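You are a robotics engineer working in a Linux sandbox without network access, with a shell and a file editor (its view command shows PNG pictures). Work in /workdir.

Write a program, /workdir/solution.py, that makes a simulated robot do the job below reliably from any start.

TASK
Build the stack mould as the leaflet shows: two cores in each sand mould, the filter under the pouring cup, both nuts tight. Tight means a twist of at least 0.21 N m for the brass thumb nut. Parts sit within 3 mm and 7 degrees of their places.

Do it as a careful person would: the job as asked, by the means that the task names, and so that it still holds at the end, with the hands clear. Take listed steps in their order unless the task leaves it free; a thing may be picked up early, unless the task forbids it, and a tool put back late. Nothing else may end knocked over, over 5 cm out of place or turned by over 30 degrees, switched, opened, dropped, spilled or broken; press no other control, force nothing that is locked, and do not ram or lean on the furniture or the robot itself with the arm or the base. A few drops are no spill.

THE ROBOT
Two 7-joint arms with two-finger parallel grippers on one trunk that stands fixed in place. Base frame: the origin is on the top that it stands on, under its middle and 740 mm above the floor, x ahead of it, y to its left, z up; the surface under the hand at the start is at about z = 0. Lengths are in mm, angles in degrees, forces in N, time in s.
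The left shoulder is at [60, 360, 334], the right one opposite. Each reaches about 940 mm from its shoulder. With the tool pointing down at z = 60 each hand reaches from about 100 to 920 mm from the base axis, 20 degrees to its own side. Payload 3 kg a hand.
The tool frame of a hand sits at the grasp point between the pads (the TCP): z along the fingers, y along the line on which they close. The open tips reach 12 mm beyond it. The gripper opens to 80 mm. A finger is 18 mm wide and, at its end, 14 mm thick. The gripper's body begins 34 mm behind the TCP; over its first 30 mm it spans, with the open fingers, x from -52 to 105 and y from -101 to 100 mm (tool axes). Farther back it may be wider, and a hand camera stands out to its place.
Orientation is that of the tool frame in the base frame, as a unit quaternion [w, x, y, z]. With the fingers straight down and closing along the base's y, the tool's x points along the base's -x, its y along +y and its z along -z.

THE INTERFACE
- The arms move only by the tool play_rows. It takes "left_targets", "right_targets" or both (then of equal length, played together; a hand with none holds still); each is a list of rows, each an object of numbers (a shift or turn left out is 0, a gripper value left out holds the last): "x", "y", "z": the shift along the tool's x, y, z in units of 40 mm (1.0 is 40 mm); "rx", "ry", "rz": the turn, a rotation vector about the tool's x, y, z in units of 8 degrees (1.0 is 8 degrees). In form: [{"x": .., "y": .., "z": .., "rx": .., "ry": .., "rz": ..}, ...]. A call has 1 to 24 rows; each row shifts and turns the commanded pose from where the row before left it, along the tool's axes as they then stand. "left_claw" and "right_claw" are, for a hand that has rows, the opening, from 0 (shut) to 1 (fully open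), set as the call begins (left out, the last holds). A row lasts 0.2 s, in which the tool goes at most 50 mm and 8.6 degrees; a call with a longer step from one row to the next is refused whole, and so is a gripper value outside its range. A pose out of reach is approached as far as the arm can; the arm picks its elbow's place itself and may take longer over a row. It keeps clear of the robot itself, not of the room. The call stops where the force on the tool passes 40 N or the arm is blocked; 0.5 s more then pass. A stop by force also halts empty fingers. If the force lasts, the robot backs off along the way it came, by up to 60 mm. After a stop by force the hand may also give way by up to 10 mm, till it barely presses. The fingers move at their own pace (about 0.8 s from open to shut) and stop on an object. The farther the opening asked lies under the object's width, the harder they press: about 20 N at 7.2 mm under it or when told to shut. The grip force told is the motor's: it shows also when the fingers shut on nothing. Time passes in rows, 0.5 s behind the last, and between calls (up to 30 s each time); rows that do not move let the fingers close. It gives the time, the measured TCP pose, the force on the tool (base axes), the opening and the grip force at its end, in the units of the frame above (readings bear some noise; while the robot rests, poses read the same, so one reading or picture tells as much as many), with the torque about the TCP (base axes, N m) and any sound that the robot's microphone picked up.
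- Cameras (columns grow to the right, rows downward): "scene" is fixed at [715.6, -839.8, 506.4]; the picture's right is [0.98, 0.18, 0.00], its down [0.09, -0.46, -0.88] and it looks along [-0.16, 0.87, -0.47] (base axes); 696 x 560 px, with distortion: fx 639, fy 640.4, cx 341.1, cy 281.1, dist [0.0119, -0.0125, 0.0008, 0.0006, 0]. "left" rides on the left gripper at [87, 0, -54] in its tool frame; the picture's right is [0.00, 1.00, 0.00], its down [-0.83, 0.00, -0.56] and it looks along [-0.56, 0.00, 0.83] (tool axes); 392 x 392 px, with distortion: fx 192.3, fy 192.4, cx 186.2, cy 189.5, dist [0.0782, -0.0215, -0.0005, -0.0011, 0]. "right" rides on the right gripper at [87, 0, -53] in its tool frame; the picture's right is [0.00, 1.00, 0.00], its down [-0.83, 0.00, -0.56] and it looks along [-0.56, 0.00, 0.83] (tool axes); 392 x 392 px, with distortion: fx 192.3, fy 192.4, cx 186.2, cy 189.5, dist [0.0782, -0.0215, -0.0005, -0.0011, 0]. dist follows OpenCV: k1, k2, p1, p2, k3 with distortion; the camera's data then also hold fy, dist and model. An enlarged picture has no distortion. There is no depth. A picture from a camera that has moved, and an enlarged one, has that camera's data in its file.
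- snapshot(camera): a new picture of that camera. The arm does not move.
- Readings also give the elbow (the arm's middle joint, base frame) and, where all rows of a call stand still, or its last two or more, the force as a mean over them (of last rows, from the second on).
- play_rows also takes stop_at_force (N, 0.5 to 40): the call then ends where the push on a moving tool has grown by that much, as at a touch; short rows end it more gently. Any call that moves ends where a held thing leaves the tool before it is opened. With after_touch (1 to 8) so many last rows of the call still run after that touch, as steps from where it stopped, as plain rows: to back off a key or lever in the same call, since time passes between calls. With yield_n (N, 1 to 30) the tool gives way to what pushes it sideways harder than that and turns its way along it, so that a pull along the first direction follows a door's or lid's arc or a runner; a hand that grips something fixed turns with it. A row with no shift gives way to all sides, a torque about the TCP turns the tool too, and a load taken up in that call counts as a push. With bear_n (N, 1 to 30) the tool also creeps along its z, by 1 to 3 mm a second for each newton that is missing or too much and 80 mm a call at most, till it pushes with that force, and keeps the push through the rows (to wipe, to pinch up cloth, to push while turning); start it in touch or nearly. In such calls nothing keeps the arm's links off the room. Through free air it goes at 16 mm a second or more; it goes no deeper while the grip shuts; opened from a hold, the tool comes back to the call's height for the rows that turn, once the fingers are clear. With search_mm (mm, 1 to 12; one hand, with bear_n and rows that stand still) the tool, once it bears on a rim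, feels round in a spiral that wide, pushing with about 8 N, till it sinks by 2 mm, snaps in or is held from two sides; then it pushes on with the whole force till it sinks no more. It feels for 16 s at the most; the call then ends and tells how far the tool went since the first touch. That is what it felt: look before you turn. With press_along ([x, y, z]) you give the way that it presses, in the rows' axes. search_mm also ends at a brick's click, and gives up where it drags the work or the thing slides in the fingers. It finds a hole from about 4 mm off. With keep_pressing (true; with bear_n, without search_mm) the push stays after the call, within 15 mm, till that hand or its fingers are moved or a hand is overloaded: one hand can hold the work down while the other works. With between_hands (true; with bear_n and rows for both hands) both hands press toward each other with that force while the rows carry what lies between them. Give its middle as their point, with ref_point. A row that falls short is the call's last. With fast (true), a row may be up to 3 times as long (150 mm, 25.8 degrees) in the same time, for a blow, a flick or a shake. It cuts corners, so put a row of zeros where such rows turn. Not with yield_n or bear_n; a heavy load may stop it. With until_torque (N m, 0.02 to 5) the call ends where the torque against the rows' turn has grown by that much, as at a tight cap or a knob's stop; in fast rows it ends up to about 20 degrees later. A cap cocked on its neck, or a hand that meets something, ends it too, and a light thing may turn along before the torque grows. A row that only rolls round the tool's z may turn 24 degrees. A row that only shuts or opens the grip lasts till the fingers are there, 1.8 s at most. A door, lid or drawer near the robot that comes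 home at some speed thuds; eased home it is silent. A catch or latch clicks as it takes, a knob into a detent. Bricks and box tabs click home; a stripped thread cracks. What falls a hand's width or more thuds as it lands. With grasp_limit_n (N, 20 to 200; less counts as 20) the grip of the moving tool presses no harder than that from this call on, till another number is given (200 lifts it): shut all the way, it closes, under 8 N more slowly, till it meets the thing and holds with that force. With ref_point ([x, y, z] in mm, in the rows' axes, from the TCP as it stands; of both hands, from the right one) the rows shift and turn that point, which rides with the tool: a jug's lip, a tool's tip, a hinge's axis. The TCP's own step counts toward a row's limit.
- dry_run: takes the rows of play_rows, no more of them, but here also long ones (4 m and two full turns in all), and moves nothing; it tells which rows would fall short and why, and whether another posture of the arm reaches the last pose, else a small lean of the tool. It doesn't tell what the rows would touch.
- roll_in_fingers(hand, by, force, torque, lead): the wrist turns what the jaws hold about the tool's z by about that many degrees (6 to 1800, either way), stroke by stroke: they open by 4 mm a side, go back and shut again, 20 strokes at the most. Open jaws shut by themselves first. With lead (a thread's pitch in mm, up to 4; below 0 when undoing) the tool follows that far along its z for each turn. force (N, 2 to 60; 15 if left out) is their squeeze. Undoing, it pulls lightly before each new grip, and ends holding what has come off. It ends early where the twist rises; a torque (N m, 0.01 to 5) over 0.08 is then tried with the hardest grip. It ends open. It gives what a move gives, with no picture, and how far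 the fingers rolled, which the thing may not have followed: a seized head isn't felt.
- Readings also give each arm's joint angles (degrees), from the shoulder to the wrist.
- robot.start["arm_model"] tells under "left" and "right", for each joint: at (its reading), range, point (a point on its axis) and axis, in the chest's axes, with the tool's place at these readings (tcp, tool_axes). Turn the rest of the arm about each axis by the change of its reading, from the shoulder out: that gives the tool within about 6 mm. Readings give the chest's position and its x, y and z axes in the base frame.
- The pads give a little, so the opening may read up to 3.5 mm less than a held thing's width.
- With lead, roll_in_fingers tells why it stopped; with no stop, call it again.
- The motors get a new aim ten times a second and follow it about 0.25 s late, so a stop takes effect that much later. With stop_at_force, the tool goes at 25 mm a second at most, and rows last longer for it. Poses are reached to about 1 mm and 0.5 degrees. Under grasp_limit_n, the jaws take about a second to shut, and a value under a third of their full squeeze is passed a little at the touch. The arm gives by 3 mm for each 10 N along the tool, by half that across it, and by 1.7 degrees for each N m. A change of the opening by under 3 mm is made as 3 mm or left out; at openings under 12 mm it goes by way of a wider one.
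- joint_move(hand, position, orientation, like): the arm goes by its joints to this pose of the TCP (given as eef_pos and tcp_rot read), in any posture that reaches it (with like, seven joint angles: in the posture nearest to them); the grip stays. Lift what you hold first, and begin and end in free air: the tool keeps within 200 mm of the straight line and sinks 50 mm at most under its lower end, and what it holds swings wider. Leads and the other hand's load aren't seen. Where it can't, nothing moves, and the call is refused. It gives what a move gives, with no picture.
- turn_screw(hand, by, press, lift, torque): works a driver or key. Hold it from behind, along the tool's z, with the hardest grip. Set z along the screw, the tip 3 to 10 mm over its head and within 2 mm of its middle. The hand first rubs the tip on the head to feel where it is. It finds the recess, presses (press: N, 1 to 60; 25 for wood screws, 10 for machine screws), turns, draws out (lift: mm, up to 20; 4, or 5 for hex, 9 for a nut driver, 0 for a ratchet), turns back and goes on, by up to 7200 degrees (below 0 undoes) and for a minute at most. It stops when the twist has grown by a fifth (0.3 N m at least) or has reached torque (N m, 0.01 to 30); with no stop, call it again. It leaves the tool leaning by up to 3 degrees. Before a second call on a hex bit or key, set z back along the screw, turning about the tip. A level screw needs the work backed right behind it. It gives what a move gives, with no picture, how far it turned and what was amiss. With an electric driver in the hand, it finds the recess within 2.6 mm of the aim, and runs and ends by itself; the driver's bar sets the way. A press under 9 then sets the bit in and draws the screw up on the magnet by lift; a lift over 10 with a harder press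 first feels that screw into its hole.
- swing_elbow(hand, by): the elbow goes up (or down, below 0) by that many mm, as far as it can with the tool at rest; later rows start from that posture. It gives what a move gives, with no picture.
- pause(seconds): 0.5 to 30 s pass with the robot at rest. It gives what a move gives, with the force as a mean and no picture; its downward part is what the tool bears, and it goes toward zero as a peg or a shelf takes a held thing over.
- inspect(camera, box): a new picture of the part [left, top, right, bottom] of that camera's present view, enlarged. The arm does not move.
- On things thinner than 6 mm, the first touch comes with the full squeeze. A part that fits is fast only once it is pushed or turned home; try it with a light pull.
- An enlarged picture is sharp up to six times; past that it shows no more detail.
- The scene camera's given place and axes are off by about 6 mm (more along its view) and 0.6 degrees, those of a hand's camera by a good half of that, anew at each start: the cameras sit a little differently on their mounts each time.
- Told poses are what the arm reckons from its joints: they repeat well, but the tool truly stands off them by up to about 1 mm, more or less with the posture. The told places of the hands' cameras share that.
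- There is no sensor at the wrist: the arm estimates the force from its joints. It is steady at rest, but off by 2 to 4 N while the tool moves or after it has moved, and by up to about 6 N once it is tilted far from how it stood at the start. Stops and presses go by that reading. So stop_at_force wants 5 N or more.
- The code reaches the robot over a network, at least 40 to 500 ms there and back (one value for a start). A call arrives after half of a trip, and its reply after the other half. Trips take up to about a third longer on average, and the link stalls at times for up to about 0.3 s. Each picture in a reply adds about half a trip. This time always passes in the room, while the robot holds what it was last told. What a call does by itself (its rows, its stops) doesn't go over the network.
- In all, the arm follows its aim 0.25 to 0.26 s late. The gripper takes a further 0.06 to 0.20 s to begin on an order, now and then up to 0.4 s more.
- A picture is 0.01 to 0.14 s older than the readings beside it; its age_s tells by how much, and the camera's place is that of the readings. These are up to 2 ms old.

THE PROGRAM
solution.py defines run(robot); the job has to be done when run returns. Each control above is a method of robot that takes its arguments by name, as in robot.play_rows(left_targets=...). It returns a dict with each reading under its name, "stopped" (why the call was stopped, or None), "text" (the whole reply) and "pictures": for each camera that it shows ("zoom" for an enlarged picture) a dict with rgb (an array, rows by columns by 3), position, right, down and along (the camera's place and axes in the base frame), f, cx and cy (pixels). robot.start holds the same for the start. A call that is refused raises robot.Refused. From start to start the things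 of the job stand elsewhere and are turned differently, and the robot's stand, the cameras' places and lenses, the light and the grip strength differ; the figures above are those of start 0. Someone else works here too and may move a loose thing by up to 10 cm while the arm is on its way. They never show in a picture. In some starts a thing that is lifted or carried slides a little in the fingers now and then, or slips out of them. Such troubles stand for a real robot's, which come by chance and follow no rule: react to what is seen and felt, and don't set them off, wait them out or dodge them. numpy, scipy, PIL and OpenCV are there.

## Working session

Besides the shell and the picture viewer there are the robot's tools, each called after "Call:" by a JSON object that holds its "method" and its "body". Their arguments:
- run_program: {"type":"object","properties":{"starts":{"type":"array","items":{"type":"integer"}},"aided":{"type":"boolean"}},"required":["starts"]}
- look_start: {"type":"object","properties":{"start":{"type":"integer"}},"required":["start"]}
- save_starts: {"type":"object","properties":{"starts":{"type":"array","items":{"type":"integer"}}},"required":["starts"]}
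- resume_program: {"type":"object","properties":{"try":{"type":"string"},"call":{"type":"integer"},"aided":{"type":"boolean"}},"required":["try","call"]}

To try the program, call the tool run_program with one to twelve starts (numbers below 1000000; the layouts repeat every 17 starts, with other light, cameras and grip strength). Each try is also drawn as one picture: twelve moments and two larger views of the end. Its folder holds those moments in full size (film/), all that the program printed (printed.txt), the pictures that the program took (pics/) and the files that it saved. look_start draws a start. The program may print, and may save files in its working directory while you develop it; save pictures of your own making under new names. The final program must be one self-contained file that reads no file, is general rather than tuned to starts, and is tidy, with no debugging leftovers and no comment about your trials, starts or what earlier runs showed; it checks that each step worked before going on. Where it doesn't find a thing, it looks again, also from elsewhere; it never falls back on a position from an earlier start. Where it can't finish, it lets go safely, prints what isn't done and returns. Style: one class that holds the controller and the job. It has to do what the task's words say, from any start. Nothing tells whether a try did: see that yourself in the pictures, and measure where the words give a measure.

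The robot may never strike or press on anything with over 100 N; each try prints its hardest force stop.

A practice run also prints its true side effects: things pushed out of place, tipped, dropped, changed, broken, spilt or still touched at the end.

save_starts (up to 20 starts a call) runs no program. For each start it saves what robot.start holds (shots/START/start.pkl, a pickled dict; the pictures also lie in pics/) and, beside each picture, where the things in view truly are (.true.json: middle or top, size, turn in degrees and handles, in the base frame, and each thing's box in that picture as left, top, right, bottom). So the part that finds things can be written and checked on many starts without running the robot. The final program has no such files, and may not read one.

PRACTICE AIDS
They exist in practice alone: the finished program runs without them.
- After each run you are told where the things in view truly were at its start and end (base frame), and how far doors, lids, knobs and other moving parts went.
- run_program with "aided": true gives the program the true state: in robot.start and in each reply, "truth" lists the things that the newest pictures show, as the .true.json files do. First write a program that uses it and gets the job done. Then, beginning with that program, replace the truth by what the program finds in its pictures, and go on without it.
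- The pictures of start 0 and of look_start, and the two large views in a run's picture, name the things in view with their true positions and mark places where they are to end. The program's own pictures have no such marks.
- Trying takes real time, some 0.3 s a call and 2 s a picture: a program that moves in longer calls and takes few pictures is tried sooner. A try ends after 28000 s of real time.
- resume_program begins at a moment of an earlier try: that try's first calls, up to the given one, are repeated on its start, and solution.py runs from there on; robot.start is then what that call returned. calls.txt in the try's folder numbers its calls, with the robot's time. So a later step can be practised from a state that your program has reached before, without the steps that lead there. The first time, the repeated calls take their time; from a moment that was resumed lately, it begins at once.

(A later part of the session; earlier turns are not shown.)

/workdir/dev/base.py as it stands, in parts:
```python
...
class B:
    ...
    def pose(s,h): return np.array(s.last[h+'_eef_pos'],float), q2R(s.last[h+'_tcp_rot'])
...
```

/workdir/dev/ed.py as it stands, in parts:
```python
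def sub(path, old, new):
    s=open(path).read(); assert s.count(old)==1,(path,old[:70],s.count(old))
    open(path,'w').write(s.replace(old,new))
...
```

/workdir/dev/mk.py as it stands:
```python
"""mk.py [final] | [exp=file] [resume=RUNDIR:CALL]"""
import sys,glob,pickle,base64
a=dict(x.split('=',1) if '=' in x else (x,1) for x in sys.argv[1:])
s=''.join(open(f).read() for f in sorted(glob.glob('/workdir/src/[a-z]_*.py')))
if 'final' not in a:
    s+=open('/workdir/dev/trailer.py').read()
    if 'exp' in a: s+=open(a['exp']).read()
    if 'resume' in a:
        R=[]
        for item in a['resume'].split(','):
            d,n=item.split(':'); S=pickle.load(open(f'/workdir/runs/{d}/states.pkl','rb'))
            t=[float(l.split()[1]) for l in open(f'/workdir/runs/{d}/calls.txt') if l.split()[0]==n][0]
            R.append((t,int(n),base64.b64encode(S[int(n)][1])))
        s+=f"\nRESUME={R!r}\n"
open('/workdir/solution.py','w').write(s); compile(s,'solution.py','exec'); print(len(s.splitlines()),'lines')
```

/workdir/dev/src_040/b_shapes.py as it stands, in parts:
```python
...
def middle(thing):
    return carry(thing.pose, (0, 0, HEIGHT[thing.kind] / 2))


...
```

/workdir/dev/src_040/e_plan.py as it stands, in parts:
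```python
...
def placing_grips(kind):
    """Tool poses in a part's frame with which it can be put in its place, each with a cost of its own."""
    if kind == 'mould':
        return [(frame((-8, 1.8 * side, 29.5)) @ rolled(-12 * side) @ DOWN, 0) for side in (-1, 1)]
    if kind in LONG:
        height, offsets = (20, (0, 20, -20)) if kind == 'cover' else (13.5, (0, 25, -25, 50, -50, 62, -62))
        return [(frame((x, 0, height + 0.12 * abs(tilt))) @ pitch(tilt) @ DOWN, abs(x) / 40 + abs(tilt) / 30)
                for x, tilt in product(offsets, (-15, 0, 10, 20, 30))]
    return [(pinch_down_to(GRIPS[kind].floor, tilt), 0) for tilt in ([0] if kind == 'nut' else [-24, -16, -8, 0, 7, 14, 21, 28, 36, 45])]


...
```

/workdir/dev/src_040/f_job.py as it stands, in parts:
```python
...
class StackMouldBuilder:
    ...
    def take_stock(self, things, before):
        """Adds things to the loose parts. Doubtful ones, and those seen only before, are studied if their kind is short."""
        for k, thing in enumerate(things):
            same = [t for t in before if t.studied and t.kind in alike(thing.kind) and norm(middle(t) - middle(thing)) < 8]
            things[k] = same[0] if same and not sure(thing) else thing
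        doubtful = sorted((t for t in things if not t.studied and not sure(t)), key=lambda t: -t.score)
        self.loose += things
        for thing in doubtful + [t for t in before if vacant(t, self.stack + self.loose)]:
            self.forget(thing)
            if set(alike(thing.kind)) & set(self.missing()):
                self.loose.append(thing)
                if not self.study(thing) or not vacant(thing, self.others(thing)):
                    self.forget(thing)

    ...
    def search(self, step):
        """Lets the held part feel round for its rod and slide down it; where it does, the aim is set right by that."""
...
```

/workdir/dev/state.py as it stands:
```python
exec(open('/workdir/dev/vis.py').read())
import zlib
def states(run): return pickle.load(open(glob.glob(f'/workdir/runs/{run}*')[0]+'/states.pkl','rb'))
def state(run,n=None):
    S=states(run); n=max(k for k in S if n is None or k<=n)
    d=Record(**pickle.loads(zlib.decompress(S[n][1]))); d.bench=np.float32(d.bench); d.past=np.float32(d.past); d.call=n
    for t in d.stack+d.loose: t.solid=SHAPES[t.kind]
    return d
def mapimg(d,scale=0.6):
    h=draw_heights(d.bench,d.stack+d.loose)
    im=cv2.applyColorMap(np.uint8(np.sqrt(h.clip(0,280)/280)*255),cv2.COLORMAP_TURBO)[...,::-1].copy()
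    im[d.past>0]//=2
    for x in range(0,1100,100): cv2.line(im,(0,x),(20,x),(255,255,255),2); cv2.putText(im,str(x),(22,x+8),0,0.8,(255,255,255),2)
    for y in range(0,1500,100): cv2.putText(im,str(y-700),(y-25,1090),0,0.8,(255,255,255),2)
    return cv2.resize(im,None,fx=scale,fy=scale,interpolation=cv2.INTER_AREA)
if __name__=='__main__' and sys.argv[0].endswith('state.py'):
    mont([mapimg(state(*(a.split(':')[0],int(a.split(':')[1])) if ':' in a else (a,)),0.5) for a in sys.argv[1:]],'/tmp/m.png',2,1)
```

```bash
cd /workdir; cut -c1-200 runs/041_start130/printed.txt | head -64; python dev/state.py 042_start133:577
```

```text
STEP 21 core -37 call 142 t 237 real 241
  PLAN 8.1s core [627.3  22.6   8.6] yaw 2.1 lean 90.7 s0.67 left final False w0 c26.7 [659.3  23.7  14. ] tw -14 tilt 0 roll 0 -> [529.4  19.   14. ] tw -7 tilt 0 roll 0
      #144 t249 l n15 [659.2  23.8 101.8] e[-0.1  0.1  0.3] r0.2 F[-2. -0. -2.] M[-0.02 -0.15  0.26] w0.0 g27.6 q[ -1  48  37  92 -35  52 -39] sag25  
    swing_elbow 25 t 250.3 [659.6, 23.6, 102.3] elbow [316.1, 268.1, 515.0] q [ 15  42  17  94 -16  47 -49] None None None 
      #146 t252 l n3 [659.1  23.7  82. ] e[-0.2 -0.   0.3] r0.4 F[-1. -1.  0.] M[-0.01  0.04  0.22] w0.0 g26.8 q[ 15  44  17  93 -16  45 -49] sag5  
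   confirm v0 True core [627.8  22.7   8.3] yaw 2.1 lean 89.3 s0.67 moved [ 0.5  0.1 -0.3] sup [0.76] | true [628.0, 22.0, 8.0] -178.0 90
      #148 t254 l n10 [659.9  23.8  36.1] e[ 0.1  0.1 -0.3] r0.4 F[-0. -2.  0.] M[ 0.13 -0.19  0.29] w0.0 g27.0 q[ 17  49  15  91 -18  42 -48] sag5  
   confirm v1 True core [627.7  22.6   8.1] yaw 1.9 lean 88.6 s0.67 moved [-0.1 -0.1 -0.2] sup [0.76 0.78] | true [628.0, 22.0, 8.0] -178.0 90
      #150 t256 l n2 [660.   23.3  26.6] e[ 0.3 -0.1 -0.5] r0.2 F[ 1. -2.  1.] M[0.08 0.08 0.28] w0.0 g27.1 q[ 17  51  14  90 -19  42 -47] sag5  
      #151 t257 l n5 [659.9  23.5  13.8] e[0.2 0.1 0.4] r0.3 F[ 0. -3. -0.] M[0.31 0.02 0.34] w0.0 g27.2 q[ 18  52  14  90 -19  42 -47] sag6  
      #152 t260 l n9 [627.5  22.6  14. ] e[0.1 0.3 0.2] r0.1 F[-0. -2.  1.] M[ 0.14 -0.02  0.18] w0.0 g26.7 q[ 18  48  14  97 -20  38 -45] sag5  
      #153 t262 l n9 [595.5  21.1  13.3] e[ 0.6 -0.  -0.5] r0.2 F[ 1. -1. -1.] M[0.16 0.12 0.23] w0.0 g27.5 q[ 19  45  14 104 -21  34 -42] sag5  
      #154 t265 l n9 [562.4  20.3  14. ] e[-0.1  0.4  0.2] r0.2 F[-0. -2. -2.] M[0.33 0.19 0.28] w0.0 g26.9 q[ 20  42  14 111 -21  31 -39] sag5  
      #155 t267 l n9 [529.7  18.3  14.4] e[-0.3 -0.4  0.6] r0.4 F[ 0. -2. -1.] M[0.17 0.15 0.09] w0.0 g27.4 q[ 22  39  14 116 -22  29 -36] sag5  
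      #156 t268 l n3 [534.3  18.7  64.7] e[-0.4  0.2  0.3] r0.0 F[-2. -2. -0.] M[ 0.07 -0.24  0.05] w0.0 g27.1 q[ 19  32  16 118 -20  34 -38] sag4  
      #157 t273 l n18 [399.3 469.7 330.2] e[-0.7 -0.3  0.2] r0.2 F[-1. -2.  0.] M[ 0.07 -0.23  0.09] w0.0 g27.3 q[-15 -34  -3 152  -2  62 -16] sag1  
      #161 t277 r n16 [514.4 -48.8  80.1] e[ 0.3  0.1 -1. ] r0.2 F[-0. -1.  0.] M[-0.04 -0.01  0.01] w80.0 g0.0 q[ 25  26   9 124  -2  35  30] sag1  
      #163 t280 r n7 [574.5  76.   80.8] e[ 0.5 -0.2 -0.3] r0.3 F[-1. -1.  0.] M[-0.07  0.07  0.18] w80.0 g0.0 q[37 42  2 96  5 44 71] sag1  
      #165 t282 r n8 [605.7   8.  115.8] e[ 0.8 -0.3  0.3] r0.4 F[ 0. -1.  1.] M[ 0.06  0.21 -0.05] w80.0 g0.1 q[26 37  8 98 -3 50 30] sag1  
   study v4 True core [507.5  17.8   8.6] yaw 1.9 lean 88.6 s0.67 -> core [508.4  19.5   8.8] yaw 1.8 lean 89.0 s0.66 | true [508.0, 19.0, 8.0] -178.0 90
STEP 21 core -37 call 166 t 282 real 304
      #167 t294 r n18 [ 401.4 -469.9  331.7] e[1.4 0.1 1.7] r0.3 F[ 0. -2.  0.] M[ 0.13  0.06 -0.02] w80.0 g0.1 q[ -2 -35 -15 151 -10  64 -10] sag5  
      #168 t295 r n2 [ 401.1 -469.9  330.5] e[1.1 0.1 0.5] r0.3 F[ 0. -2.  0.] M[0.15 0.04 0.04] w80.0 g0.0 q[ -2 -35 -15 151 -10  63  -9] sag4  
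  PLAN 5.2s core [508.4  19.5   8.8] yaw 1.8 lean 89.0 s0.66 left final False w0 c26.8 [476.4  18.5  14. ] tw -4 tilt 0 roll 0 -> [606.3  22.6  14. ] tw -12 tilt 0 roll 0
      #170 t299 l n17 [476.2  18.6 109.3] e[-0.2  0.1  0.5] r0.2 F[-0. -1.  0.] M[-0.12  0.    0.21] w0.0 g27.3 q[ 21  20  18 130 -12  31 -40] sag3  
      #171 t300 l n3 [475.9  18.6  82.1] e[-0.5  0.1  0.1] r0.2 F[ 1. -2. -0.] M[0.18 0.19 0.3 ] w0.0 g26.9 q[ 22  24  16 129 -14  28 -39] sag3  
   confirm v5 True core [508.1  19.6   8.5] yaw 2.3 lean 89.3 s0.66 moved [-0.2  0.1 -0.3] sup [0.74] | true [508.0, 19.0, 8.0] -178.0 90
      #173 t303 l n10 [475.9  18.4  37. ] e[-0.3  0.   0.3] r0.2 F[-1. -1. -1.] M[ 0.07 -0.08  0.2 ] w0.0 g27.2 q[ 24  31  14 128 -17  23 -37] sag4  
   confirm v6 True core [508.3  19.8   8.6] yaw 2.5 lean 88.7 s0.66 moved [0.2 0.1 0.1] sup [0.63 0.64] | true [508.0, 19.0, 8.0] -178.0 90
      #175 t305 l n2 [476.4  18.   27.7] e[ 0.1 -0.3  0.1] r0.3 F[ 0. -1.  0.] M[-0.01 -0.07  0.21] w0.0 g27.0 q[ 25  32  12 127 -18  23 -35] sag3  
      #176 t306 l n5 [476.6  18.7  13.8] e[ 0.3  0.4 -0. ] r0.3 F[ 1. -2. -1.] M[0.12 0.23 0.27] w0.0 g27.5 q[ 26  34  12 126 -18  22 -35] sag3  
      #177 t309 l n9 [509.4  19.2  13.4] e[ 0.3 -0.5 -0.4] r0.1 F[-0. -2. -1.] M[-0.1   0.03  0.23] w0.0 g27.5 q[ 24  37  12 121 -18  24 -38] sag4  
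      #178 t312 l n9 [541.4  21.1  14.4] e[-0.2  0.4  0.6] r0.1 F[-0. -3.  0.] M[ 0.28 -0.02  0.17] w0.0 g27.2 q[ 22  39  12 116 -17  27 -40] sag4  
      #179 t314 l n9 [574.   21.8  14.2] e[-0.1  0.1  0.4] r0.1 F[-3. -1.  2.] M[-0.09 -0.08  0.04] w0.0 g27.3 q[ 21  42  12 109 -17  30 -43] sag4  
      #180 t316 l n9 [606.1  22.4  13.7] e[-0.4 -0.3 -0.1] r0.1 F[-0. -2. -1.] M[ 0.1  -0.05  0.21] w0.0 g27.3 q[ 20  46  12 103 -16  34 -45] sag4  
      #181 t318 l n3 [600.9  21.7  64.4] e[-0.2 -0.6  0.7] r0.0 F[-0. -0.  0.] M[-0.09  0.01  0.13] w0.0 g27.1 q[ 18  39  14 106 -15  37 -46] sag4  
      #182 t322 l n20 [399.3 469.1 330.7] e[-0.7 -0.9  0.7] r0.3 F[-0. -1. -1.] M[-0.08 -0.08  0.22] w0.0 g26.8 q[-14 -34  -4 152  -3  62 -16] sag1  
      #186 t327 r n17 [634.9 -51.8  82. ] e[0.2 0.4 1. ] r0.3 F[ 0. -2.  1.] M[0.15 0.12 0.19] w80.0 g0.0 q[23 39  5 99 -1 46 29] sag1  
      #188 t330 r n7 [689.8  74.3  82.4] e[ 0.9 -0.4  1.4] r0.3 F[-0. -0.  0.] M[-0.11  0.01  0.14] w80.0 g0.0 q[34 59  0 63  6 59 71] sag1  
      #190 t335 r n18 [717.2  28.6  81.6] e[-0.1 -0.   0.6] r0.2 F[-0.  1.  0.] M[-0.23  0.13  0.24] w80.0 g0.0 q[ 24  61  13  60 -17  64 -40] sag4  
   study v9 True core [627.8  23.2   8.5] yaw 2.5 lean 88.7 s0.66 -> core [632.5  25.5   8.7] yaw 2.6 lean 90.2 s0.73 | true [633.0, 25.0, 8.0] -177.0 90
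STEP 21 core -37 call 191 t 335 real 375
      #192 t348 r n20 [ 399.7 -470.2  330.3] e[-0.3 -0.2  0.3] r0.1 F[0. 1. 1.] M[-0.08 -0.02  0.03] w80.0 g0.0 q[-12 -34  -5 152  -3  62 -15] sag1  
  PLAN 2.5s core [634.1 -72.3  22. ] yaw 0.0 lean 0.0 s0.82 left final True w16 c2.6 [635.  -73.1  39.4] tw 40 tilt 14 roll -0 -> [463.2 205.7  60.4] tw 26 tilt 14 roll 0
      #194 t353 l n20 [634.8 -73.1 100.5] e[-0.2  0.  -0.4] r0.4 F[-2. -1.  1.] M[-0.03 -0.11  0.05] w28.0 g0.0 q[ 27  58  17  62 -16  76   2] sag5  
   confirm v10 True core [633.9 -72.6  22. ] yaw 0.0 lean 0.0 s0.82 moved [-0.3 -0.3  0. ] sup [0.59] | true [634.0, -73.0, 22.0] 108.0 0
      #196 t355 l n9 [635.2 -73.   57.3] e[0.4 0.4 1.4] r0.5 F[-2. -2.  2.] M[ 0.02 -0.17  0.12] w28.0 g0.1 q[ 27  62  17  62 -17  72   2] sag6  
   confirm v11 True core [634.1 -72.6  22.1] yaw 0.0 lean 0.0 s0.82 moved [ 0.2 -0.   0. ] sup [0.57 0.57] | true [634.0, -73.0, 22.0] 108.0 0
      #198 t357 l n2 [634.9 -73.1  49.5] e[-0.1  0.3  0.2] r0.5 F[-2.  0.  2.] M[-0.19 -0.15  0.2 ] w28.0 g0.0 q[ 27  63  16  61 -17  72   2] sag6  
      #199 t358 l n4 [635.3 -73.   39.3] e[ 0.3  0.4 -0.1] r0.3 F[ 0. -1.  0.] M[-0.07  0.09  0.33] w28.0 g0.1 q[ 28  64  16  60 -17  72   2] sag5  
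      #200 t360 l n1 [635.4 -73.1  39.6] e[ 0.1 -0.1  0.3] r0.0 F[ 0. -1.  0.] M[-0.05  0.06  0.29] w14.7 g17.9 q[ 28  64  16  60 -17  72   2] sag5  
      #201 t361 l n3 [635.6 -72.7  54.7] e[ 0.2  0.4 -0.9] r0.1 F[-1.  2.  1.] M[-0.32  0.02  0.2 ] w14.7 g17.9 q[ 28  63  16  61 -17  73   2] sag5  
      #202 t364 l n12 [462.3 204.9 223.1] e[-1.  -0.7 -0.2] r0.2 F[-1. -2. -2.] M[0.21 0.04 0.05] w14.7 g17.8 q[  5  -4  17 138  -4  59 -15] sag0  
      #203 t366 l n5 [462.7 205.4 177.8] e[-0.6 -0.2  0.1] r0.2 F[ 0. -2.  1.] M[0.06 0.04 0.31] w14.7 g17.7 q[  5   1  17 140  -6  52 -13] sag1  
   holder v12 mould [499.5 204.1  30.8] yaw -3.7 lean 0.0 s0.00 moved [ 0.28  0.02 -0.29] sup [0.67 0.67] | true [499.0, 204.0, 31.0] 176.0 0
      #205 t367 l n1 [463.7 205.4 177.8] e[ 0.1 -0.3  0.4] r0.2 F[-0. -2.  1.] M[0.07 0.08 0.15] w14.7 g18.3 q[  5   2  17 140  -6  52 -13] sag0  
      #206 t370 l n9 [463.6 205.4  82. ] e[ 0.  -0.3 -0.4] r0.2 F[-1. -2.  0.] M[-0.09  0.    0.14] w14.7 g18.3 q[  6  15  15 140 -14  39  -7] sag1  
   held v13 turn 1.6 shift [-0.46  0.16  0.09] sup [0.62] core [463.  206.1  64.3] yaw 2.4 lean 1.5 s0.00 | true [463.0, 206.0, 64.0] 110.0 0
   holder v13 mould [499.5 204.2  31. ] yaw -3.7 lean 0.0 s0.00 moved [-0.01  0.11  0.16] sup [0.65 0.66] | true [499.0, 204.0, 31.0] 176.0 0
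      #208 t372 l n2 [463.5 205.2  75. ] e[ 0.6 -0.9  0.3] r0.2 F[-1. -1.  0.] M[-0.11 -0.15  0.11] w14.7 g17.7 q[  6  16  15 140 -14  38  -6] sag1  
      #209 t372 l n1 [463.1 206.6  70.5] e[0.2 0.5 0.3] r0.6 F[ 1. -2.  1.] M[0.17 0.18 0.25] w14.7 g17.9 q[  6  17  15 140 -14  37  -7] sag1  
      #210 t374 l n6 [463.2 206.1  60.7] e[ 0.3 -0.   1. ] r0.2 F[-2. -1.  3.] M[-0.09 -0.06  0.27] w14.7 g17.8 q[  7  19  14 140 -15  36  -6] sag2  
   ledge 6 r0 True h-0.0
   insert True
```

View /tmp/m.png

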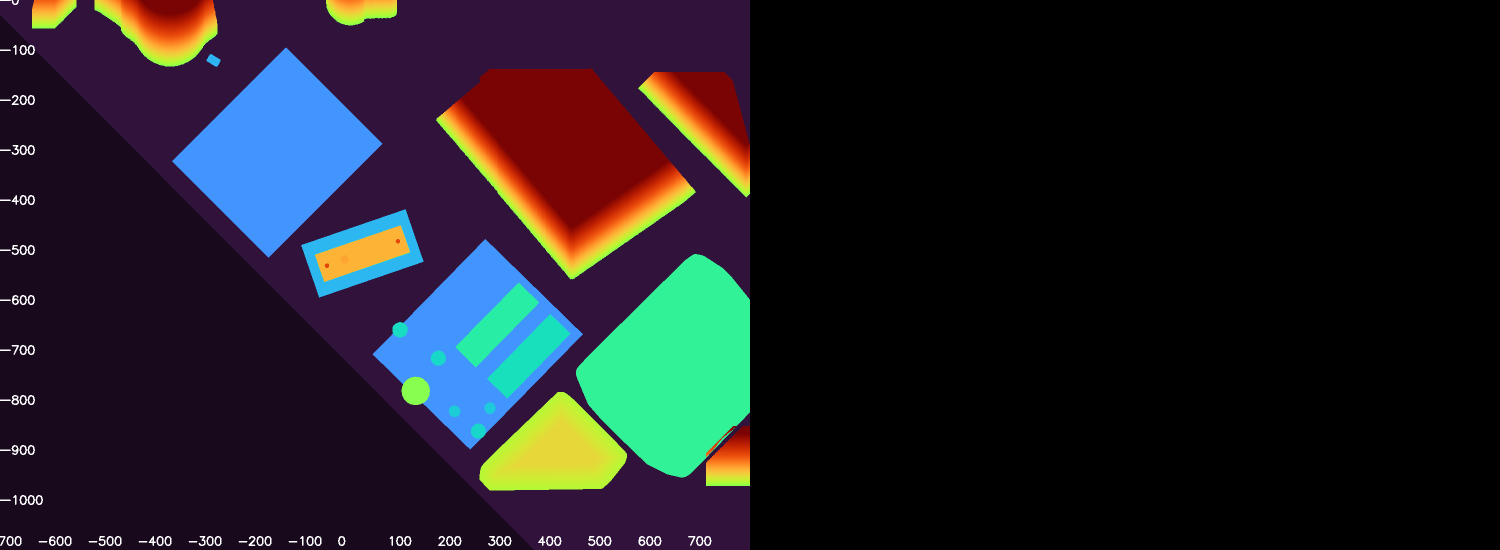

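View /workdir/runs/042_start133/film.png

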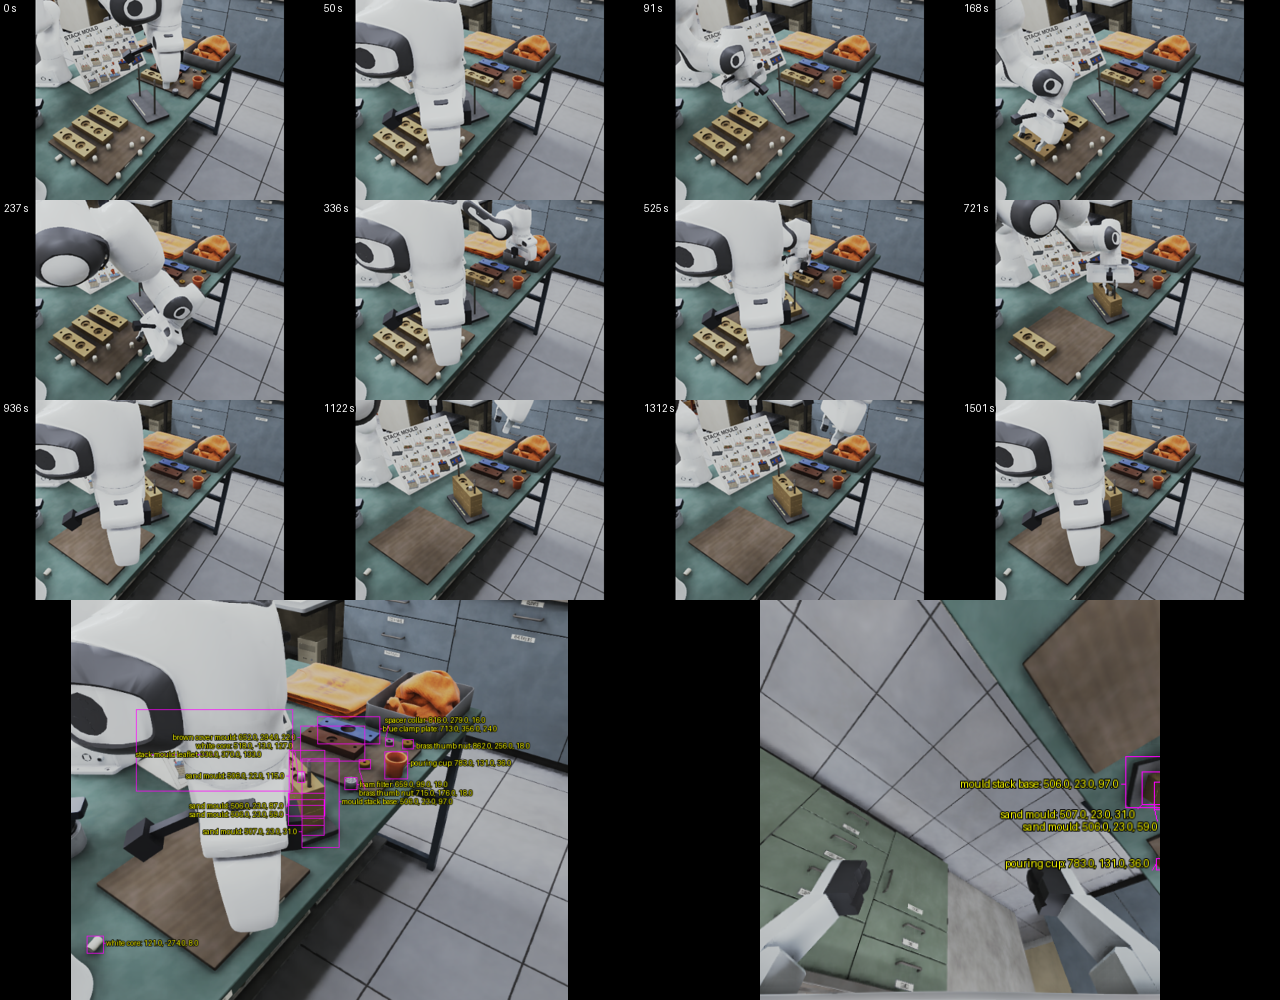

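```bash
cd /workdir; ls runs/041_start130 runs/041_start130/pics | head -30; sed -n 140,150p runs/041_start130/calls.txt | cut -c1-400; df -h /workdir | tail -1; du -sh runs; cat runs/041_start130/pics/$(ls runs/041_start130/pics | grep json | head -1)
```

```text
runs/041_start130:
calls.txt
film
film.png
pics
printed.txt
solution.py
states.pkl
views.pkl

runs/041_start130/pics:
166_zoom.json
166_zoom.png
172_zoom.json
172_zoom.png
174_zoom.json
174_zoom.png
189_zoom.json
189_zoom.png
191_zoom.json
191_zoom.png
193_zoom.json
193_zoom.png
200_zoom.json
200_zoom.png
202_zoom.json
202_zoom.png
216_zoom.json
216_zoom.png
219_zoom.json
140 235.3 s play_rows
141 236.7 s play_rows
142 236.8 s inspect
143 245.3 s dry_run
144 248.9 s play_rows
145 250.3 s swing_elbow
146 251.6 s play_rows
147 251.7 s inspect
148 254.4 s play_rows
149 254.6 s inspect
150 255.7 s play_rows
/dev/vda        252G  9.7G   72G  12% /
7.0G	runs
{"position": [404.7, 220.2, 136.8], "right": [0.0619, 0.9871, -0.1479], "down": [0.8274, 0.032, 0.5606], "along": [0.5581, -0.157, -0.8148], "f": 281.5, "cx": 164.9, "cy": 208.9, "age_s": 0.052}
```

```bash
cd /workdir; cat > dev/t_slips.py <<'EOF'
import glob,re,sys
for f in sorted(sum([glob.glob(f'/workdir/runs/{r}_*/printed.txt') for r in sys.argv[1:]],[])):
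    L=open(f).read().splitlines()
    for i,l in enumerate(L):
        if l.startswith('Trying again') and 'not in the fingers' in l:
            prev=[x for x in L[:i] if x.startswith('      #')][-2:]
            nxt=[x for x in L[i:] if x.startswith('      #')][:1]
            plan=[x for x in L[:i] if 'PLAN' in x][-1]
            step=[x for x in L[:i] if x.startswith('STEP')][-1].split()[1]
            n=sum(x.startswith('STEP '+step+' ') for x in L[i:])
            P=lambda x:re.search(r'\[(.*?)\]',x).group(1)
            nplan=([x for x in L[i:] if 'PLAN' in x] or [''])[0]
            print(f.split('/')[3],l.split()[3],'step',step,'more',n,'| from',' '.join(P(prev[-1]).split()),'at',' '.join(P(nxt[0]).split()),'| next',' '.join(nplan.split()[2:13]))
EOF
python dev/t_slips.py 031 035 037 039
```

```text
031_start51 core step 11 more 1 | from 636.4 -386.5 39. at 635.6 -386.5 38.8 | next core [ 637.3 -383.4 12. ] yaw 0.0 lean 0.0 s0.67
031_start52 core step 3 more 3 | from 451.6 -221. 44.2 at 451.5 -221. 46.1 | next core [ 449.1 -221. 27.4] yaw -0.7 lean 1.8 s0.52 right
031_start52 core step 3 more 2 | from 448.4 -225. 44.9 at 448.6 -225.6 47.4 | next core [ 448.9 -220.3 26.8] yaw 0.4 lean 0.9 s0.50 right
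031_start52 core step 3 more 1 | from 451.7 -223.5 44.4 at 452.6 -224. 46.2 | next core [ 287.3 -219.7 25.6] yaw 0.1 lean 2.6 s0.50 left
031_start52 mould step 4 more 1 | from 273.6 -113.3 44.8 at 276.7 -110.6 49.1 | next mould [598.5 224.6 25.8] yaw 135.0 lean 1.2 s0.90 left final
031_start52 mould step 7 more 3 | from 238.2 -83.5 51. at 242.5 -79. 52.2 | next mould [ 256.6 -116.9 27.1] yaw 130.1 lean 1.0 s0.70 right
031_start52 mould step 7 more 2 | from 263.2 -121.4 44.7 at 264.3 -120.2 47. | next mould [ 238.5 -132.3 29.3] yaw 130.2 lean 1.4 s0.80 left
031_start60 mould step 7 more 1 | from 260.4 -102.6 55.3 at 357. 10.3 179.3 | next mould [325.6 -36.6 22.9] yaw 143.3 lean 1.6 s0.75 left final
031_start60 core step 8 more 2 | from 311. -327.7 56.2 at 385.9 -151.2 74.9 | next core [ 250.5 -329.1 12. ] yaw -0.0 lean 0.0 s0.70
031_start60 core step 8 more 1 | from 255.3 -328.1 46.4 at 311.2 -225.8 90.4 | next core [ 323.5 -245.3 22.1] yaw -0.0 lean 0.0 s0.60 right
031_start62 core step 9 more 2 | from 687. -222.9 40.1 at 687. -222.7 40.1 | next core [ 685.2 -219.8 22. ] yaw -0.0 lean 0.0 s0.69
031_start62 core step 9 more 1 | from 686.4 -219.9 39.9 at 686.5 -219.7 40.1 | next core [ 689.2 -221.9 11.7] yaw 0.0 lean 0.0 s0.65 right
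035_start69 mould step 10 more 3 | from 202.1 -116.8 55.9 at 202.1 -116.4 58.4 | next mould [ 193.1 -117.7 24.3] yaw 168.0 lean 3.6 s0.75 left
035_start69 mould step 10 more 2 | from 201.6 -122.2 55.3 at 246.8 -78.6 107.4 | next mould [214.8 -98.9 25.2] yaw 4.6 lean 0.6 s0.78 right final
035_start69 mould step 10 more 1 | from 208.6 -97.2 55.9 at 265.9 -52.2 120.1 | next mould [249. -71.1 23.8] yaw 23.6 lean 1.0 s0.75 left final
035_start69 core step 11 more 4 | from 361.9 -218.1 56.1 at 392.5 -110.2 144.7 | next core [ 383.7 -148.5 18.8] yaw -30.2 lean 89.5 s0.64 right
035_start69 core step 11 more 2 | from 400.8 -218.7 55.6 at 423.4 -39.5 226.9 | next core [543.4 -49.3 8.7] yaw 58.3 lean 90.1 s0.67 right final
035_start71 mould step 1 more 1 | from 446.3 218.8 39.6 at 446.5 219.2 55.2 | next mould [453.7 221.8 22.6] yaw 2.8 lean 0.4 s0.85 left final
035_start76 mould step 1 more 1 | from 438. 53.7 54.5 at 438. 54.9 113.5 | next core [624.2 -77.6 22. ] yaw -0.0 lean 0.0 s0.58 right
035_start77 core step 12 more 2 | from 178.1 -248.2 34. at 259.8 -186.2 57.7 | next core [ 241.7 -209.8 18.1] yaw 7.3 lean 89.8 s0.73 right
035_start77 nut step 18 more 4 | from 824. 188. 41.5 at 667.1 138.3 163.4 | next nut [709. 154.3 17.3] yaw 0.0 lean 0.0 s0.48 left final
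035_start77 nut step 18 more 3 | from 712.5 153.9 40.2 at 692.5 147.5 106.9 | next nut [713.9 151.3 18.3] yaw 5.6 lean 0.2 s0.74 left final
035_start77 nut step 18 more 2 | from 713.8 150.9 25.6 at 714.3 151. 41.7 | next nut [712.9 151. 17.4] yaw 0.0 lean 0.0 s0.52 left final
035_start77 nut step 19 more 1 | from 520.4 378.7 30.6 at 520.7 378.9 34. | next nut [516.4 378.9 7.4] yaw 0.0 lean 0.0 s0.59 left final
035_start80 core step 9 more 2 | from 600. -334.9 39.9 at 600. -334.9 40. | next core [ 599.1 -330.1 22. ] yaw -0.0 lean 0.0 s0.66
035_start80 core step 9 more 1 | from 604.1 -333.9 39.8 at 604.5 -333.8 40. | next core [ 601.6 -333.4 12. ] yaw -0.0 lean 0.0 s0.69
035_start81 collar step 17 more 1 | from 898.9 316.7 42.3 at 816.5 288.4 62.1 | next collar [875.1 308.6 16. ] yaw -0.0 lean 0.0 s0.65 left
035_start81 nut step 19 more 2 | from 931.6 274.1 25.8 at 931.6 273.7 42.1 | next nut [938.4 276.2 17.3] yaw 0.0 lean 0.0 s0.64 left final
037_start102 core step 11 more 1 | from 637.5 -386.1 39.3 at 637.5 -385.9 39.4 | next core [ 639.1 -382.1 12. ] yaw 0.0 lean 0.0 s0.69
037_start108 collar step 17 more 1 | from 591.2 424.7 39.6 at 583.5 398.9 96. | next collar [592. 424.9 16. ] yaw -0.0 lean 0.0 s0.57 left
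037_start108 nut step 18 more 1 | from 648.2 365.5 42.2 at 603.6 235.3 100.6 | next nut [669.3 424.7 17.3] yaw 0.0 lean 0.0 s0.62 left final
037_start110 mould step 1 more 13 | from 415.1 53.1 226.6 at 414.3 52.8 233.8 | next mould [489.4 272.8 23.4] yaw 6.4 lean 1.2 s0.78 left final
037_start110 mould step 1 more 10 | from 419.8 51.3 76.2 at 419.8 50.8 191.2 | next mould [428.9 52.4 57.4] yaw -6.1 lean 5.6 s0.64 left final
037_start111 mould step 4 more 1 | from 323.8 -40.3 57.6 at 323.3 -40.1 61. | next mould [326.9 -48.2 23.9] yaw 135.2 lean 0.3 s0.78 right final
037_start111 nut step 19 more 13 | from 887.2 213.8 41.6 at 795.9 260.4 58.3 | next nut [802.9 215.1 17.2] yaw 0.0 lean 0.0 s0.52 left final
037_start113 mould step 4 more 13 | from 490.7 206.4 86.4 at 491. 210. 201.5 | next mould [499.3 204.2 59.2] yaw -3.6 lean 0.7 s0.64 left final
037_start113 mould step 4 more 9 | from 508.4 206.5 89.3 at 508.9 207.1 218.4 | next mould [498.5 204.7 59.3] yaw -3.1 lean 0.2 s0.67 left final
037_start113 mould step 4 more 2 | from 506.4 202.2 89.9 at 506.5 202.4 164.4 | next mould [498.7 204.5 88.8] yaw -2.8 lean 3.4 s0.64 left final
039_start119 core step 11 more 2 | from 637.1 -384.3 39.4 at 637.1 -384.3 39.5 | next core [ 635.8 -378.3 22. ] yaw 0.0 lean 0.0 s0.61
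039_start119 core step 11 more 1 | from 637.3 -387. 39.5 at 637.4 -387. 39.4 | next core [ 638.8 -384. 12. ] yaw -0.0 lean 0.0 s0.60
039_start121 core step 9 more 2 | from 697.1 -58.1 35.4 at 484.2 -137.6 96.9 | next core [ 517. -114.2 19. ] yaw 135.6 lean 89.8 s0.74
039_start128 cover step 13 more 13 | from 647.6 301.2 45.6 at 472.9 155.2 235.3 | next cover [463.9 123.6 117.4] yaw 156.4 lean 0.5 s0.56 left final
039_start131 core step 9 more 2 | from 601.5 -334.9 39.8 at 601.5 -334.9 39.7 | next core [ 600.3 -330.1 22. ] yaw -0.0 lean 0.0 s0.64
039_start131 core step 9 more 1 | from 604. -333.8 39.8 at 604. -333.8 39.8 | next core [ 601.9 -333.6 11.8] yaw -0.0 lean 0.0 s0.69 right
039_start133 core step 12 more 13 | from 153.8 -210.1 16.6 at 153.7 -210.1 32.5 | next 
```

```bash
cd /workdir; cat > /tmp/e.py <<'EOF'
exec(open('dev/ed.py').read())
sub(P,"""        height, offsets = (20, (0, 20, -20)) if kind == 'cover' else (13.5, (0, 25, -25, 50, -50, 62, -62))
""","""        height, offsets, least = (20, (0, 20, -20), 0) if kind == 'cover' else (13.5, (0, 25, -25, 50, -50, 62, -62), -15)
""")
sub(P,"for x, tilt in product(offsets, (-15, 0, 10, 20, 30))]","for x, tilt in product(offsets, (-15, 0, 10, 20, 30)) if tilt >= least]")
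sub(F,'''        """Adds things to the loose parts. Doubtful ones, and those seen only before, are studied if their kind is short."""
        for k, thing in enumerate(things):
''','''        """Adds things to the loose parts. Doubtful ones, and those seen only before, are studied if their kind is short.

        One that lies where a grip has just failed counts as doubtful.
        """
        for k, thing in enumerate(things):
            if any(norm(pose[:3, 3] - middle(thing)) < 32 for pose in self.tried):
                thing.score = min(thing.score, 0.44)
''')
EOF
python /tmp/e.py; grep -n "self.tried" src/f_job.py; cat dev/ed.py
```

```text
48:        self.steps, self.stack, self.loose, self.tried, self.surveys = leaflet(), [], [], [], 0
333:            if any(norm(pose[:3, 3] - middle(thing)) < 32 for pose in self.tried):
363:        if len(self.stack) == 1 and not self.tried:
384:                yield from direct_plans(hand, thing, goal, self.room, there, self.tried)
386:                yield from staging_plans(hand, thing, self.room, self.past, self.tried)
388:                yield from sliding_plans(hand, thing, self.room, self.tried)
389:                yield from hauling_plans(hand, thing, self.room, self.past, self.tried)
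391:                yield from pushing_plans(hand, thing, self.room, self.past, self.tried)
516:            place = resting_poses(self.hand, held.kind, inv(held.pose), held.opening, places, self.room, self.tried)[1]
520:        self.tried += [place] * (held.kind not in LONG)
693:        plans = [plan for hand in SIDE for plan in direct_plans(hand, nut, nut.pose, self.room, self.room, self.tried)]
698:        self.tried, plan.thing = self.tried + [plan.pick], nut
728:        self.tried += [plan.pick, plan.place]
775:                    self.steps, self.tried, tries = self.steps[1:], [], 0
def sub(path, old, new):
    s=open(path).read(); assert s.count(old)==1,(path,old[:70],s.count(old))
    open(path,'w').write(s.replace(old,new))
def between(path, a, b, new):
    s=open(path).read(); i=s.index(a); j=s.index(b,i) if b else len(s)
    open(path,'w').write(s[:i]+new+s[j:])
B,C,D,P,F=['/workdir/src/'+n for n in ('b_shapes.py','c_vision.py','d_survey.py','e_plan.py','f_job.py')]
```

```bash
cd /workdir; python dev/mk.py; rm -rf dev/src_043; cp -r src dev/src_043
```

```text
1853 lines
```

Call:
{"method": "run_program", "body": {"starts": [136,137,138,140,141,143,144,145,146,149,150,151], "aided": true}}

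```text
start 136: the program ran to its end; ended at 1565 s after 745 calls; force stops 0; side effects: none; picture: runs/043_start136/film.png
truly, at the start (base frame, mm): mould stack base middle [474.0, 46.0, 97.0], turned -101.0 degrees; sand mould middle [465.0, -328.0, 24.0], turned -180.0 degrees; white core middle [541.0, -387.0, 12.0], turned -53.0 degrees; white core middle [402.0, -389.0, 12.0], turned 56.0 degrees; sand mould middle [465.0, -240.0, 24.0], turned -180.0 degrees; white core middle [638.0, -383.0, 12.0], turned -55.0 degrees; white core middle [612.0, -288.0, 22.0], turned -148.0 degrees; sand mould middle [465.0, -152.0, 24.0], turned -180.0 degrees; white core middle [595.0, -210.0, 22.0], turned 90.0 degrees; white core middle [677.0, -260.0, 22.0], turned -73.0 degrees; sand mould middle [465.0, 232.0, 24.0], turned -180.0 degrees; white core middle [703.0, -166.0, 8.0], turned 92.0 degrees; white core middle [617.0, -146.0, 22.0], turned 127.0 degrees; brown cover mould middle [465.0, 320.0, 22.0], turned -180.0 degrees; foam filter middle [602.0, 178.0, 16.0], turned 100.0 degrees; blue clamp plate middle [465.0, 408.0, 24.0], turned -180.0 degrees
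truly, at the end (base frame, mm): mould stack base middle [473.0, 46.0, 97.0], turned -101.0 degrees; sand mould middle [473.0, 46.0, 115.0], turned -101.0 degrees; sand mould middle [474.0, 47.0, 87.0], turned -101.0 degrees; sand mould middle [473.0, 46.0, 59.0], turned -101.0 degrees; sand mould middle [473.0, 47.0, 31.0], turned -101.0 degrees; white core middle [480.0, 82.0, 127.0], turned 143.0 degrees; brown cover mould middle [473.0, 46.0, 141.0], turned 79.0 degrees; foam filter middle [473.0, 46.0, 156.0], turned 13.0 degrees; blue clamp plate middle [474.0, 47.0, 157.0], turned 79.0 degrees; spacer collar middle [488.0, 119.0, 167.0], turned 160.0 degrees; spacer collar middle [460.0, -28.0, 167.0], turned -30.0 degrees; pouring cup middle [474.0, 47.0, 179.0], turned -130.0 degrees; brass thumb nut middle [487.0, 120.0, 180.0], turned -97.0 degrees; brass thumb nut middle [460.0, -27.0, 180.0], turned -55.0 degrees; folded orange t-shirt middle [235.0, 624.0, 29.0], turned 91.0 degrees; orange work t-shirt middle [566.0, 651.0, 50.0], its own corners (two of the hem, then the upper outer ends) [[467.0, 695.0, 6.0], [499.0, 676.0, 5.0], [469.0, 612.0, 34.0], [470.0, 626.0, 8.0]], the middle of its top edge [625.0, 630.0, 82.0], 13% lying open
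                                                                                                                                                                                                                                                                                                                                                                                                                                                                                                                                                                                                                                                                                                                                                                                                                                                                                                                                                                                                                                                                                                                                                                                                                                                                                                                                                                                                                                                                                                                                                                                                                                                                                                                                                                                                                                                                                                                                                                                                                                                                                                                                                                                                                                                                                                                                                                                                                                                                                                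                                                            END t 1565.2 real 3494 left 0 surveys 2

start 137: the program ran to its end; ended at 1962 s after 786 calls; force stops 0; side effects: none; picture: runs/043_start137/film.png
truly, at the start (base frame, mm): mould stack base middle [414.0, 74.0, 97.0], turned 126.0 degrees; sand mould middle [124.0, -153.0, 24.0], turned 168.0 degrees; white core middle [210.0, -278.0, 8.0], turned 134.0 degrees; white core middle [322.0, -272.0, 22.0], turned -170.0 degrees; sand mould middle [265.0, -110.0, 24.0], turned 135.0 degrees; white core middle [284.0, -219.0, 22.0], turned 110.0 degrees; white core middle [267.0, -318.0, 12.0], turned -63.0 degrees; sand mould middle [309.0, -14.0, 24.0], turned -50.0 degrees; white core middle [428.0, -163.0, 22.0], turned -92.0 degrees; white core middle [449.0, -221.0, 22.0], turned -26.0 degrees; sand mould middle [599.0, 224.0, 24.0], turned 135.0 degrees; white core middle [497.0, -210.0, 8.0], turned -134.0 degrees; white core middle [392.0, -299.0, 12.0], turned 110.0 degrees; brown cover mould middle [661.0, 286.0, 22.0], turned 135.0 degrees; foam filter middle [585.0, 53.0, 9.0], turned 63.0 degrees; blue clamp plate middle [723.0, 348.0, 24.0], turned 135.0 degrees
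truly, at the end (base frame, mm): mould stack base middle [414.0, 74.0, 97.0], turned 125.0 degrees; sand mould middle [414.0, 74.0, 115.0], turned 125.0 degrees; sand mould middle [415.0, 74.0, 59.0], turned 125.0 degrees; sand mould middle [415.0, 74.0, 31.0], turned -55.0 degrees; sand mould middle [414.0, 75.0, 87.0], turned 126.0 degrees; brown cover mould middle [414.0, 74.0, 141.0], turned 125.0 degrees; foam filter middle [414.0, 74.0, 156.0], turned 58.0 degrees; blue clamp plate middle [414.0, 74.0, 157.0], turned 125.0 degrees; spacer collar middle [457.0, 13.0, 167.0], turned 46.0 degrees; spacer collar middle [371.0, 135.0, 167.0], turned 17.0 degrees; pouring cup middle [413.0, 74.0, 179.0], turned 44.0 degrees; brass thumb nut middle [458.0, 13.0, 180.0], turned 49.0 degrees; brass thumb nut middle [371.0, 135.0, 180.0], turned -176.0 degrees; stack mould leaflet middle [313.0, 357.0, 133.0], turned 50.0 degrees
                                                                                                                                                                                                                                                                                                                                                                                                                                                                                                                                                                                                                                                                                                                                                                                                                                                                                                                                                                                                                                                                                                                                                                                                                                                                                                                                                                                                                                                                                                                 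                                                                                                                                                                                                                                                                                                                                                                                                                                                                                                                                                                                                                                                                                                                                                                                                                                                                                                                                                                                                                                           END t 1962.1 real 4633 left 0 surveys 2

start 138: the program ran to its end; ended at 1550 s after 755 calls; force stops 0; side effects: none; picture: runs/043_start138/film.png
truly, at the start (base frame, mm): mould stack base middle [447.0, 91.0, 97.0], turned 108.0 degrees; sand mould middle [429.0, -333.0, 23.0], turned 49.0 degrees; white core middle [593.0, -305.0, 22.0], turned 163.0 degrees; white core middle [610.0, -203.0, 22.0], turned 147.0 degrees; sand mould middle [465.0, -190.0, 24.0], turned 180.0 degrees; white core middle [577.0, -347.0, 12.0], turned -15.0 degrees; white core middle [647.0, -220.0, 22.0], turned 90.0 degrees; sand mould middle [465.0, -102.0, 24.0], turned 180.0 degrees; white core middle [698.0, -244.0, 8.0], turned 89.0 degrees; white core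 middle [580.0, -117.0, 22.0], turned -12.0 degrees; sand mould middle [465.0, 282.0, 24.0], turned 180.0 degrees; white core middle [692.0, -58.0, 8.0], turned -93.0 degrees; white core middle [701.0, -114.0, 8.0], turned -88.0 degrees; brown cover mould middle [465.0, 370.0, 22.0], turned 180.0 degrees; foam filter middle [605.0, 149.0, 9.0], turned -164.0 degrees; blue clamp plate middle [465.0, 458.0, 24.0], turned 180.0 degrees
truly, at the end (base frame, mm): mould stack base middle [447.0, 91.0, 97.0], turned 108.0 degrees; sand mould middle [447.0, 91.0, 115.0], turned 109.0 degrees; sand mould middle [446.0, 91.0, 87.0], turned -71.0 degrees; sand mould middle [447.0, 91.0, 59.0], turned -72.0 degrees; sand mould middle [446.0, 90.0, 31.0], turned -72.0 degrees; brown cover mould middle [447.0, 91.0, 141.0], turned 108.0 degrees; foam filter middle [447.0, 91.0, 156.0], turned -165.0 degrees; blue clamp plate middle [447.0, 92.0, 157.0], turned 108.0 degrees; spacer collar middle [424.0, 162.0, 167.0], turned -9.0 degrees; spacer collar middle [471.0, 20.0, 167.0], turned -51.0 degrees; pouring cup middle [447.0, 91.0, 179.0], turned 91.0 degrees; brass thumb nut middle [423.0, 162.0, 180.0], turned 22.0 degrees; brass thumb nut middle [470.0, 20.0, 180.0], turned -82.0 degrees; mould clamp board middle [520.0, 370.0, 10.0], turned 90.0 degrees; folded orange t-shirt middle [235.0, 674.0, 29.0], turned 91.0 degrees; orange work t-shirt middle [566.0, 701.0, 50.0], its own corners (two of the hem, then the upper outer ends) [[467.0, 744.0, 6.0], [500.0, 726.0, 5.0], [470.0, 661.0, 34.0], [470.0, 676.0, 8.0]], the middle of its top edge [625.0, 680.0, 82.0], 13% lying open
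                                                                                                                                                                                                                                                                                                                                                                                                                                                                                                                                                                                                                                                                                                                                                                                                                                                                                                                                                                                                                                                                                                                                                                                                                                                                                                                                                                                                                                                                                                                                                                                                                                                                                                                                                                                                                                                                                                                                                                                                                                                                                                                                                                                                                                                                                                                                                                                                                                                                                                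                                                            END t 1549.5 real 3533 left 0 surveys 2

start 140: the program ran to its end; ended at 1656 s after 741 calls; force stops 0; side effects: none; picture: runs/043_start140/film.png
truly, at the start (base frame, mm): mould stack base middle [537.0, 88.0, 97.0], turned -150.0 degrees; sand mould middle [434.0, -292.0, 24.0], turned -168.0 degrees; white core middle [607.0, -263.0, 22.0], turned 63.0 degrees; white core middle [641.0, -253.0, 22.0], turned 131.0 degrees; sand mould middle [465.0, -190.0, 24.0], turned -180.0 degrees; white core middle [583.0, -337.0, 12.0], turned 59.0 degrees; white core middle [640.0, -203.0, 22.0], turned -19.0 degrees; sand mould middle [465.0, -102.0, 24.0], turned -180.0 degrees; white core middle [592.0, -111.0, 22.0], turned 61.0 degrees; white core middle [581.0, -156.0, 22.0], turned -125.0 degrees; sand mould middle [465.0, 282.0, 24.0], turned 180.0 degrees; white core middle [694.0, -206.0, 8.0], turned 88.0 degrees; white core middle [637.0, -77.0, 22.0], turned 120.0 degrees; brown cover mould middle [444.0, 371.0, 22.0], turned 5.0 degrees; foam filter middle [595.0, 270.0, 19.0], turned 90.0 degrees; blue clamp plate middle [465.0, 458.0, 24.0], turned 180.0 degrees
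truly, at the end (base frame, mm): mould stack base middle [537.0, 88.0, 97.0], turned -150.0 degrees; sand mould middle [536.0, 88.0, 115.0], turned -151.0 degrees; sand mould middle [536.0, 88.0, 87.0], turned -150.0 degrees; sand mould middle [537.0, 88.0, 31.0], turned -150.0 degrees; sand mould middle [537.0, 89.0, 59.0], turned -150.0 degrees; white core middle [505.0, 70.0, 43.0], turned 121.0 degrees; brown cover mould middle [537.0, 88.0, 141.0], turned 29.0 degrees; foam filter middle [536.0, 87.0, 156.0], turned 89.0 degrees; blue clamp plate middle [536.0, 87.0, 157.0], turned -151.0 degrees; spacer collar middle [601.0, 125.0, 167.0], turned 42.0 degrees; spacer collar middle [471.0, 51.0, 167.0], turned 83.0 degrees; pouring cup middle [536.0, 87.0, 179.0], turned 88.0 degrees; brass thumb nut middle [471.0, 51.0, 180.0], turned 62.0 degrees; brass thumb nut middle [602.0, 126.0, 180.0], turned -30.0 degrees; mould clamp board middle [520.0, 370.0, 10.0], turned 90.0 degrees; folded orange t-shirt middle [235.0, 674.0, 29.0], turned 91.0 degrees
                                                                                                                                                                                                                                                                                                                                                                                                                                                                                                                                                                                                                                                                                                                                                                                                                                                                                                                                                                                                                                                                                                                                                                                                                                                                                                                                                                           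                                                                                                                                                                                                                                                                                                                                                                                                                                                                                                                                                                                                                                                                                                                                                                                                                                                                                                                                                                                                                                                                                                                                                                                 END t 1656.1 real 3476 left 0 surveys 2

start 141: the program ran to its end; ended at 1593 s after 885 calls; force stops 1, the hardest at 93 N; side effects: none; picture: runs/043_start141/film.png
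truly, at the start (base frame, mm): mould stack base middle [486.0, 46.0, 97.0], turned 142.0 degrees; sand mould middle [207.0, -161.0, 24.0], turned 135.0 degrees; white core middle [330.0, -254.0, 22.0], turned -35.0 degrees; white core middle [393.0, -223.0, 22.0], turned -41.0 degrees; sand mould middle [269.0, -99.0, 24.0], turned 135.0 degrees; white core middle [204.0, -281.0, 12.0], turned -81.0 degrees; white core middle [265.0, -322.0, 12.0], turned 71.0 degrees; sand mould middle [331.0, -36.0, 24.0], turned 135.0 degrees; white core middle [361.0, -307.0, 22.0], turned -120.0 degrees; white core middle [456.0, -205.0, 22.0], turned 74.0 degrees; sand mould middle [584.0, 232.0, 24.0], turned 134.0 degrees; white core middle [470.0, -114.0, 22.0], turned 164.0 degrees; white core middle [410.0, -308.0, 8.0], turned -142.0 degrees; brown cover mould middle [648.0, 293.0, 22.0], turned 134.0 degrees; foam filter middle [597.0, 127.0, 9.0], turned -172.0 degrees; blue clamp plate middle [711.0, 354.0, 24.0], turned 134.0 degrees
truly, at the end (base frame, mm): mould stack base middle [490.0, 41.0, 97.0], turned 142.0 degrees; sand mould middle [489.0, 40.0, 115.0], turned 142.0 degrees; sand mould middle [490.0, 41.0, 87.0], turned 143.0 degrees; sand mould middle [489.0, 41.0, 31.0], turned 143.0 degrees; sand mould middle [490.0, 40.0, 59.0], turned 142.0 degrees; brown cover mould middle [489.0, 40.0, 141.0], turned 142.0 degrees; foam filter middle [481.0, -94.0, 15.0], turned -45.0 degrees; blue clamp plate middle [490.0, 40.0, 157.0], turned 142.0 degrees; spacer collar middle [431.0, 86.0, 167.0], turned -71.0 degrees; spacer collar middle [549.0, -5.0, 167.0], turned 2.0 degrees; pouring cup middle [490.0, 40.0, 179.0], turned -123.0 degrees; brass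 thumb nut middle [549.0, -5.0, 180.0], turned 30.0 degrees; brass thumb nut middle [431.0, 86.0, 180.0], turned 120.0 degrees; stack mould leaflet middle [204.0, 217.0, 133.0], turned 54.0 degrees
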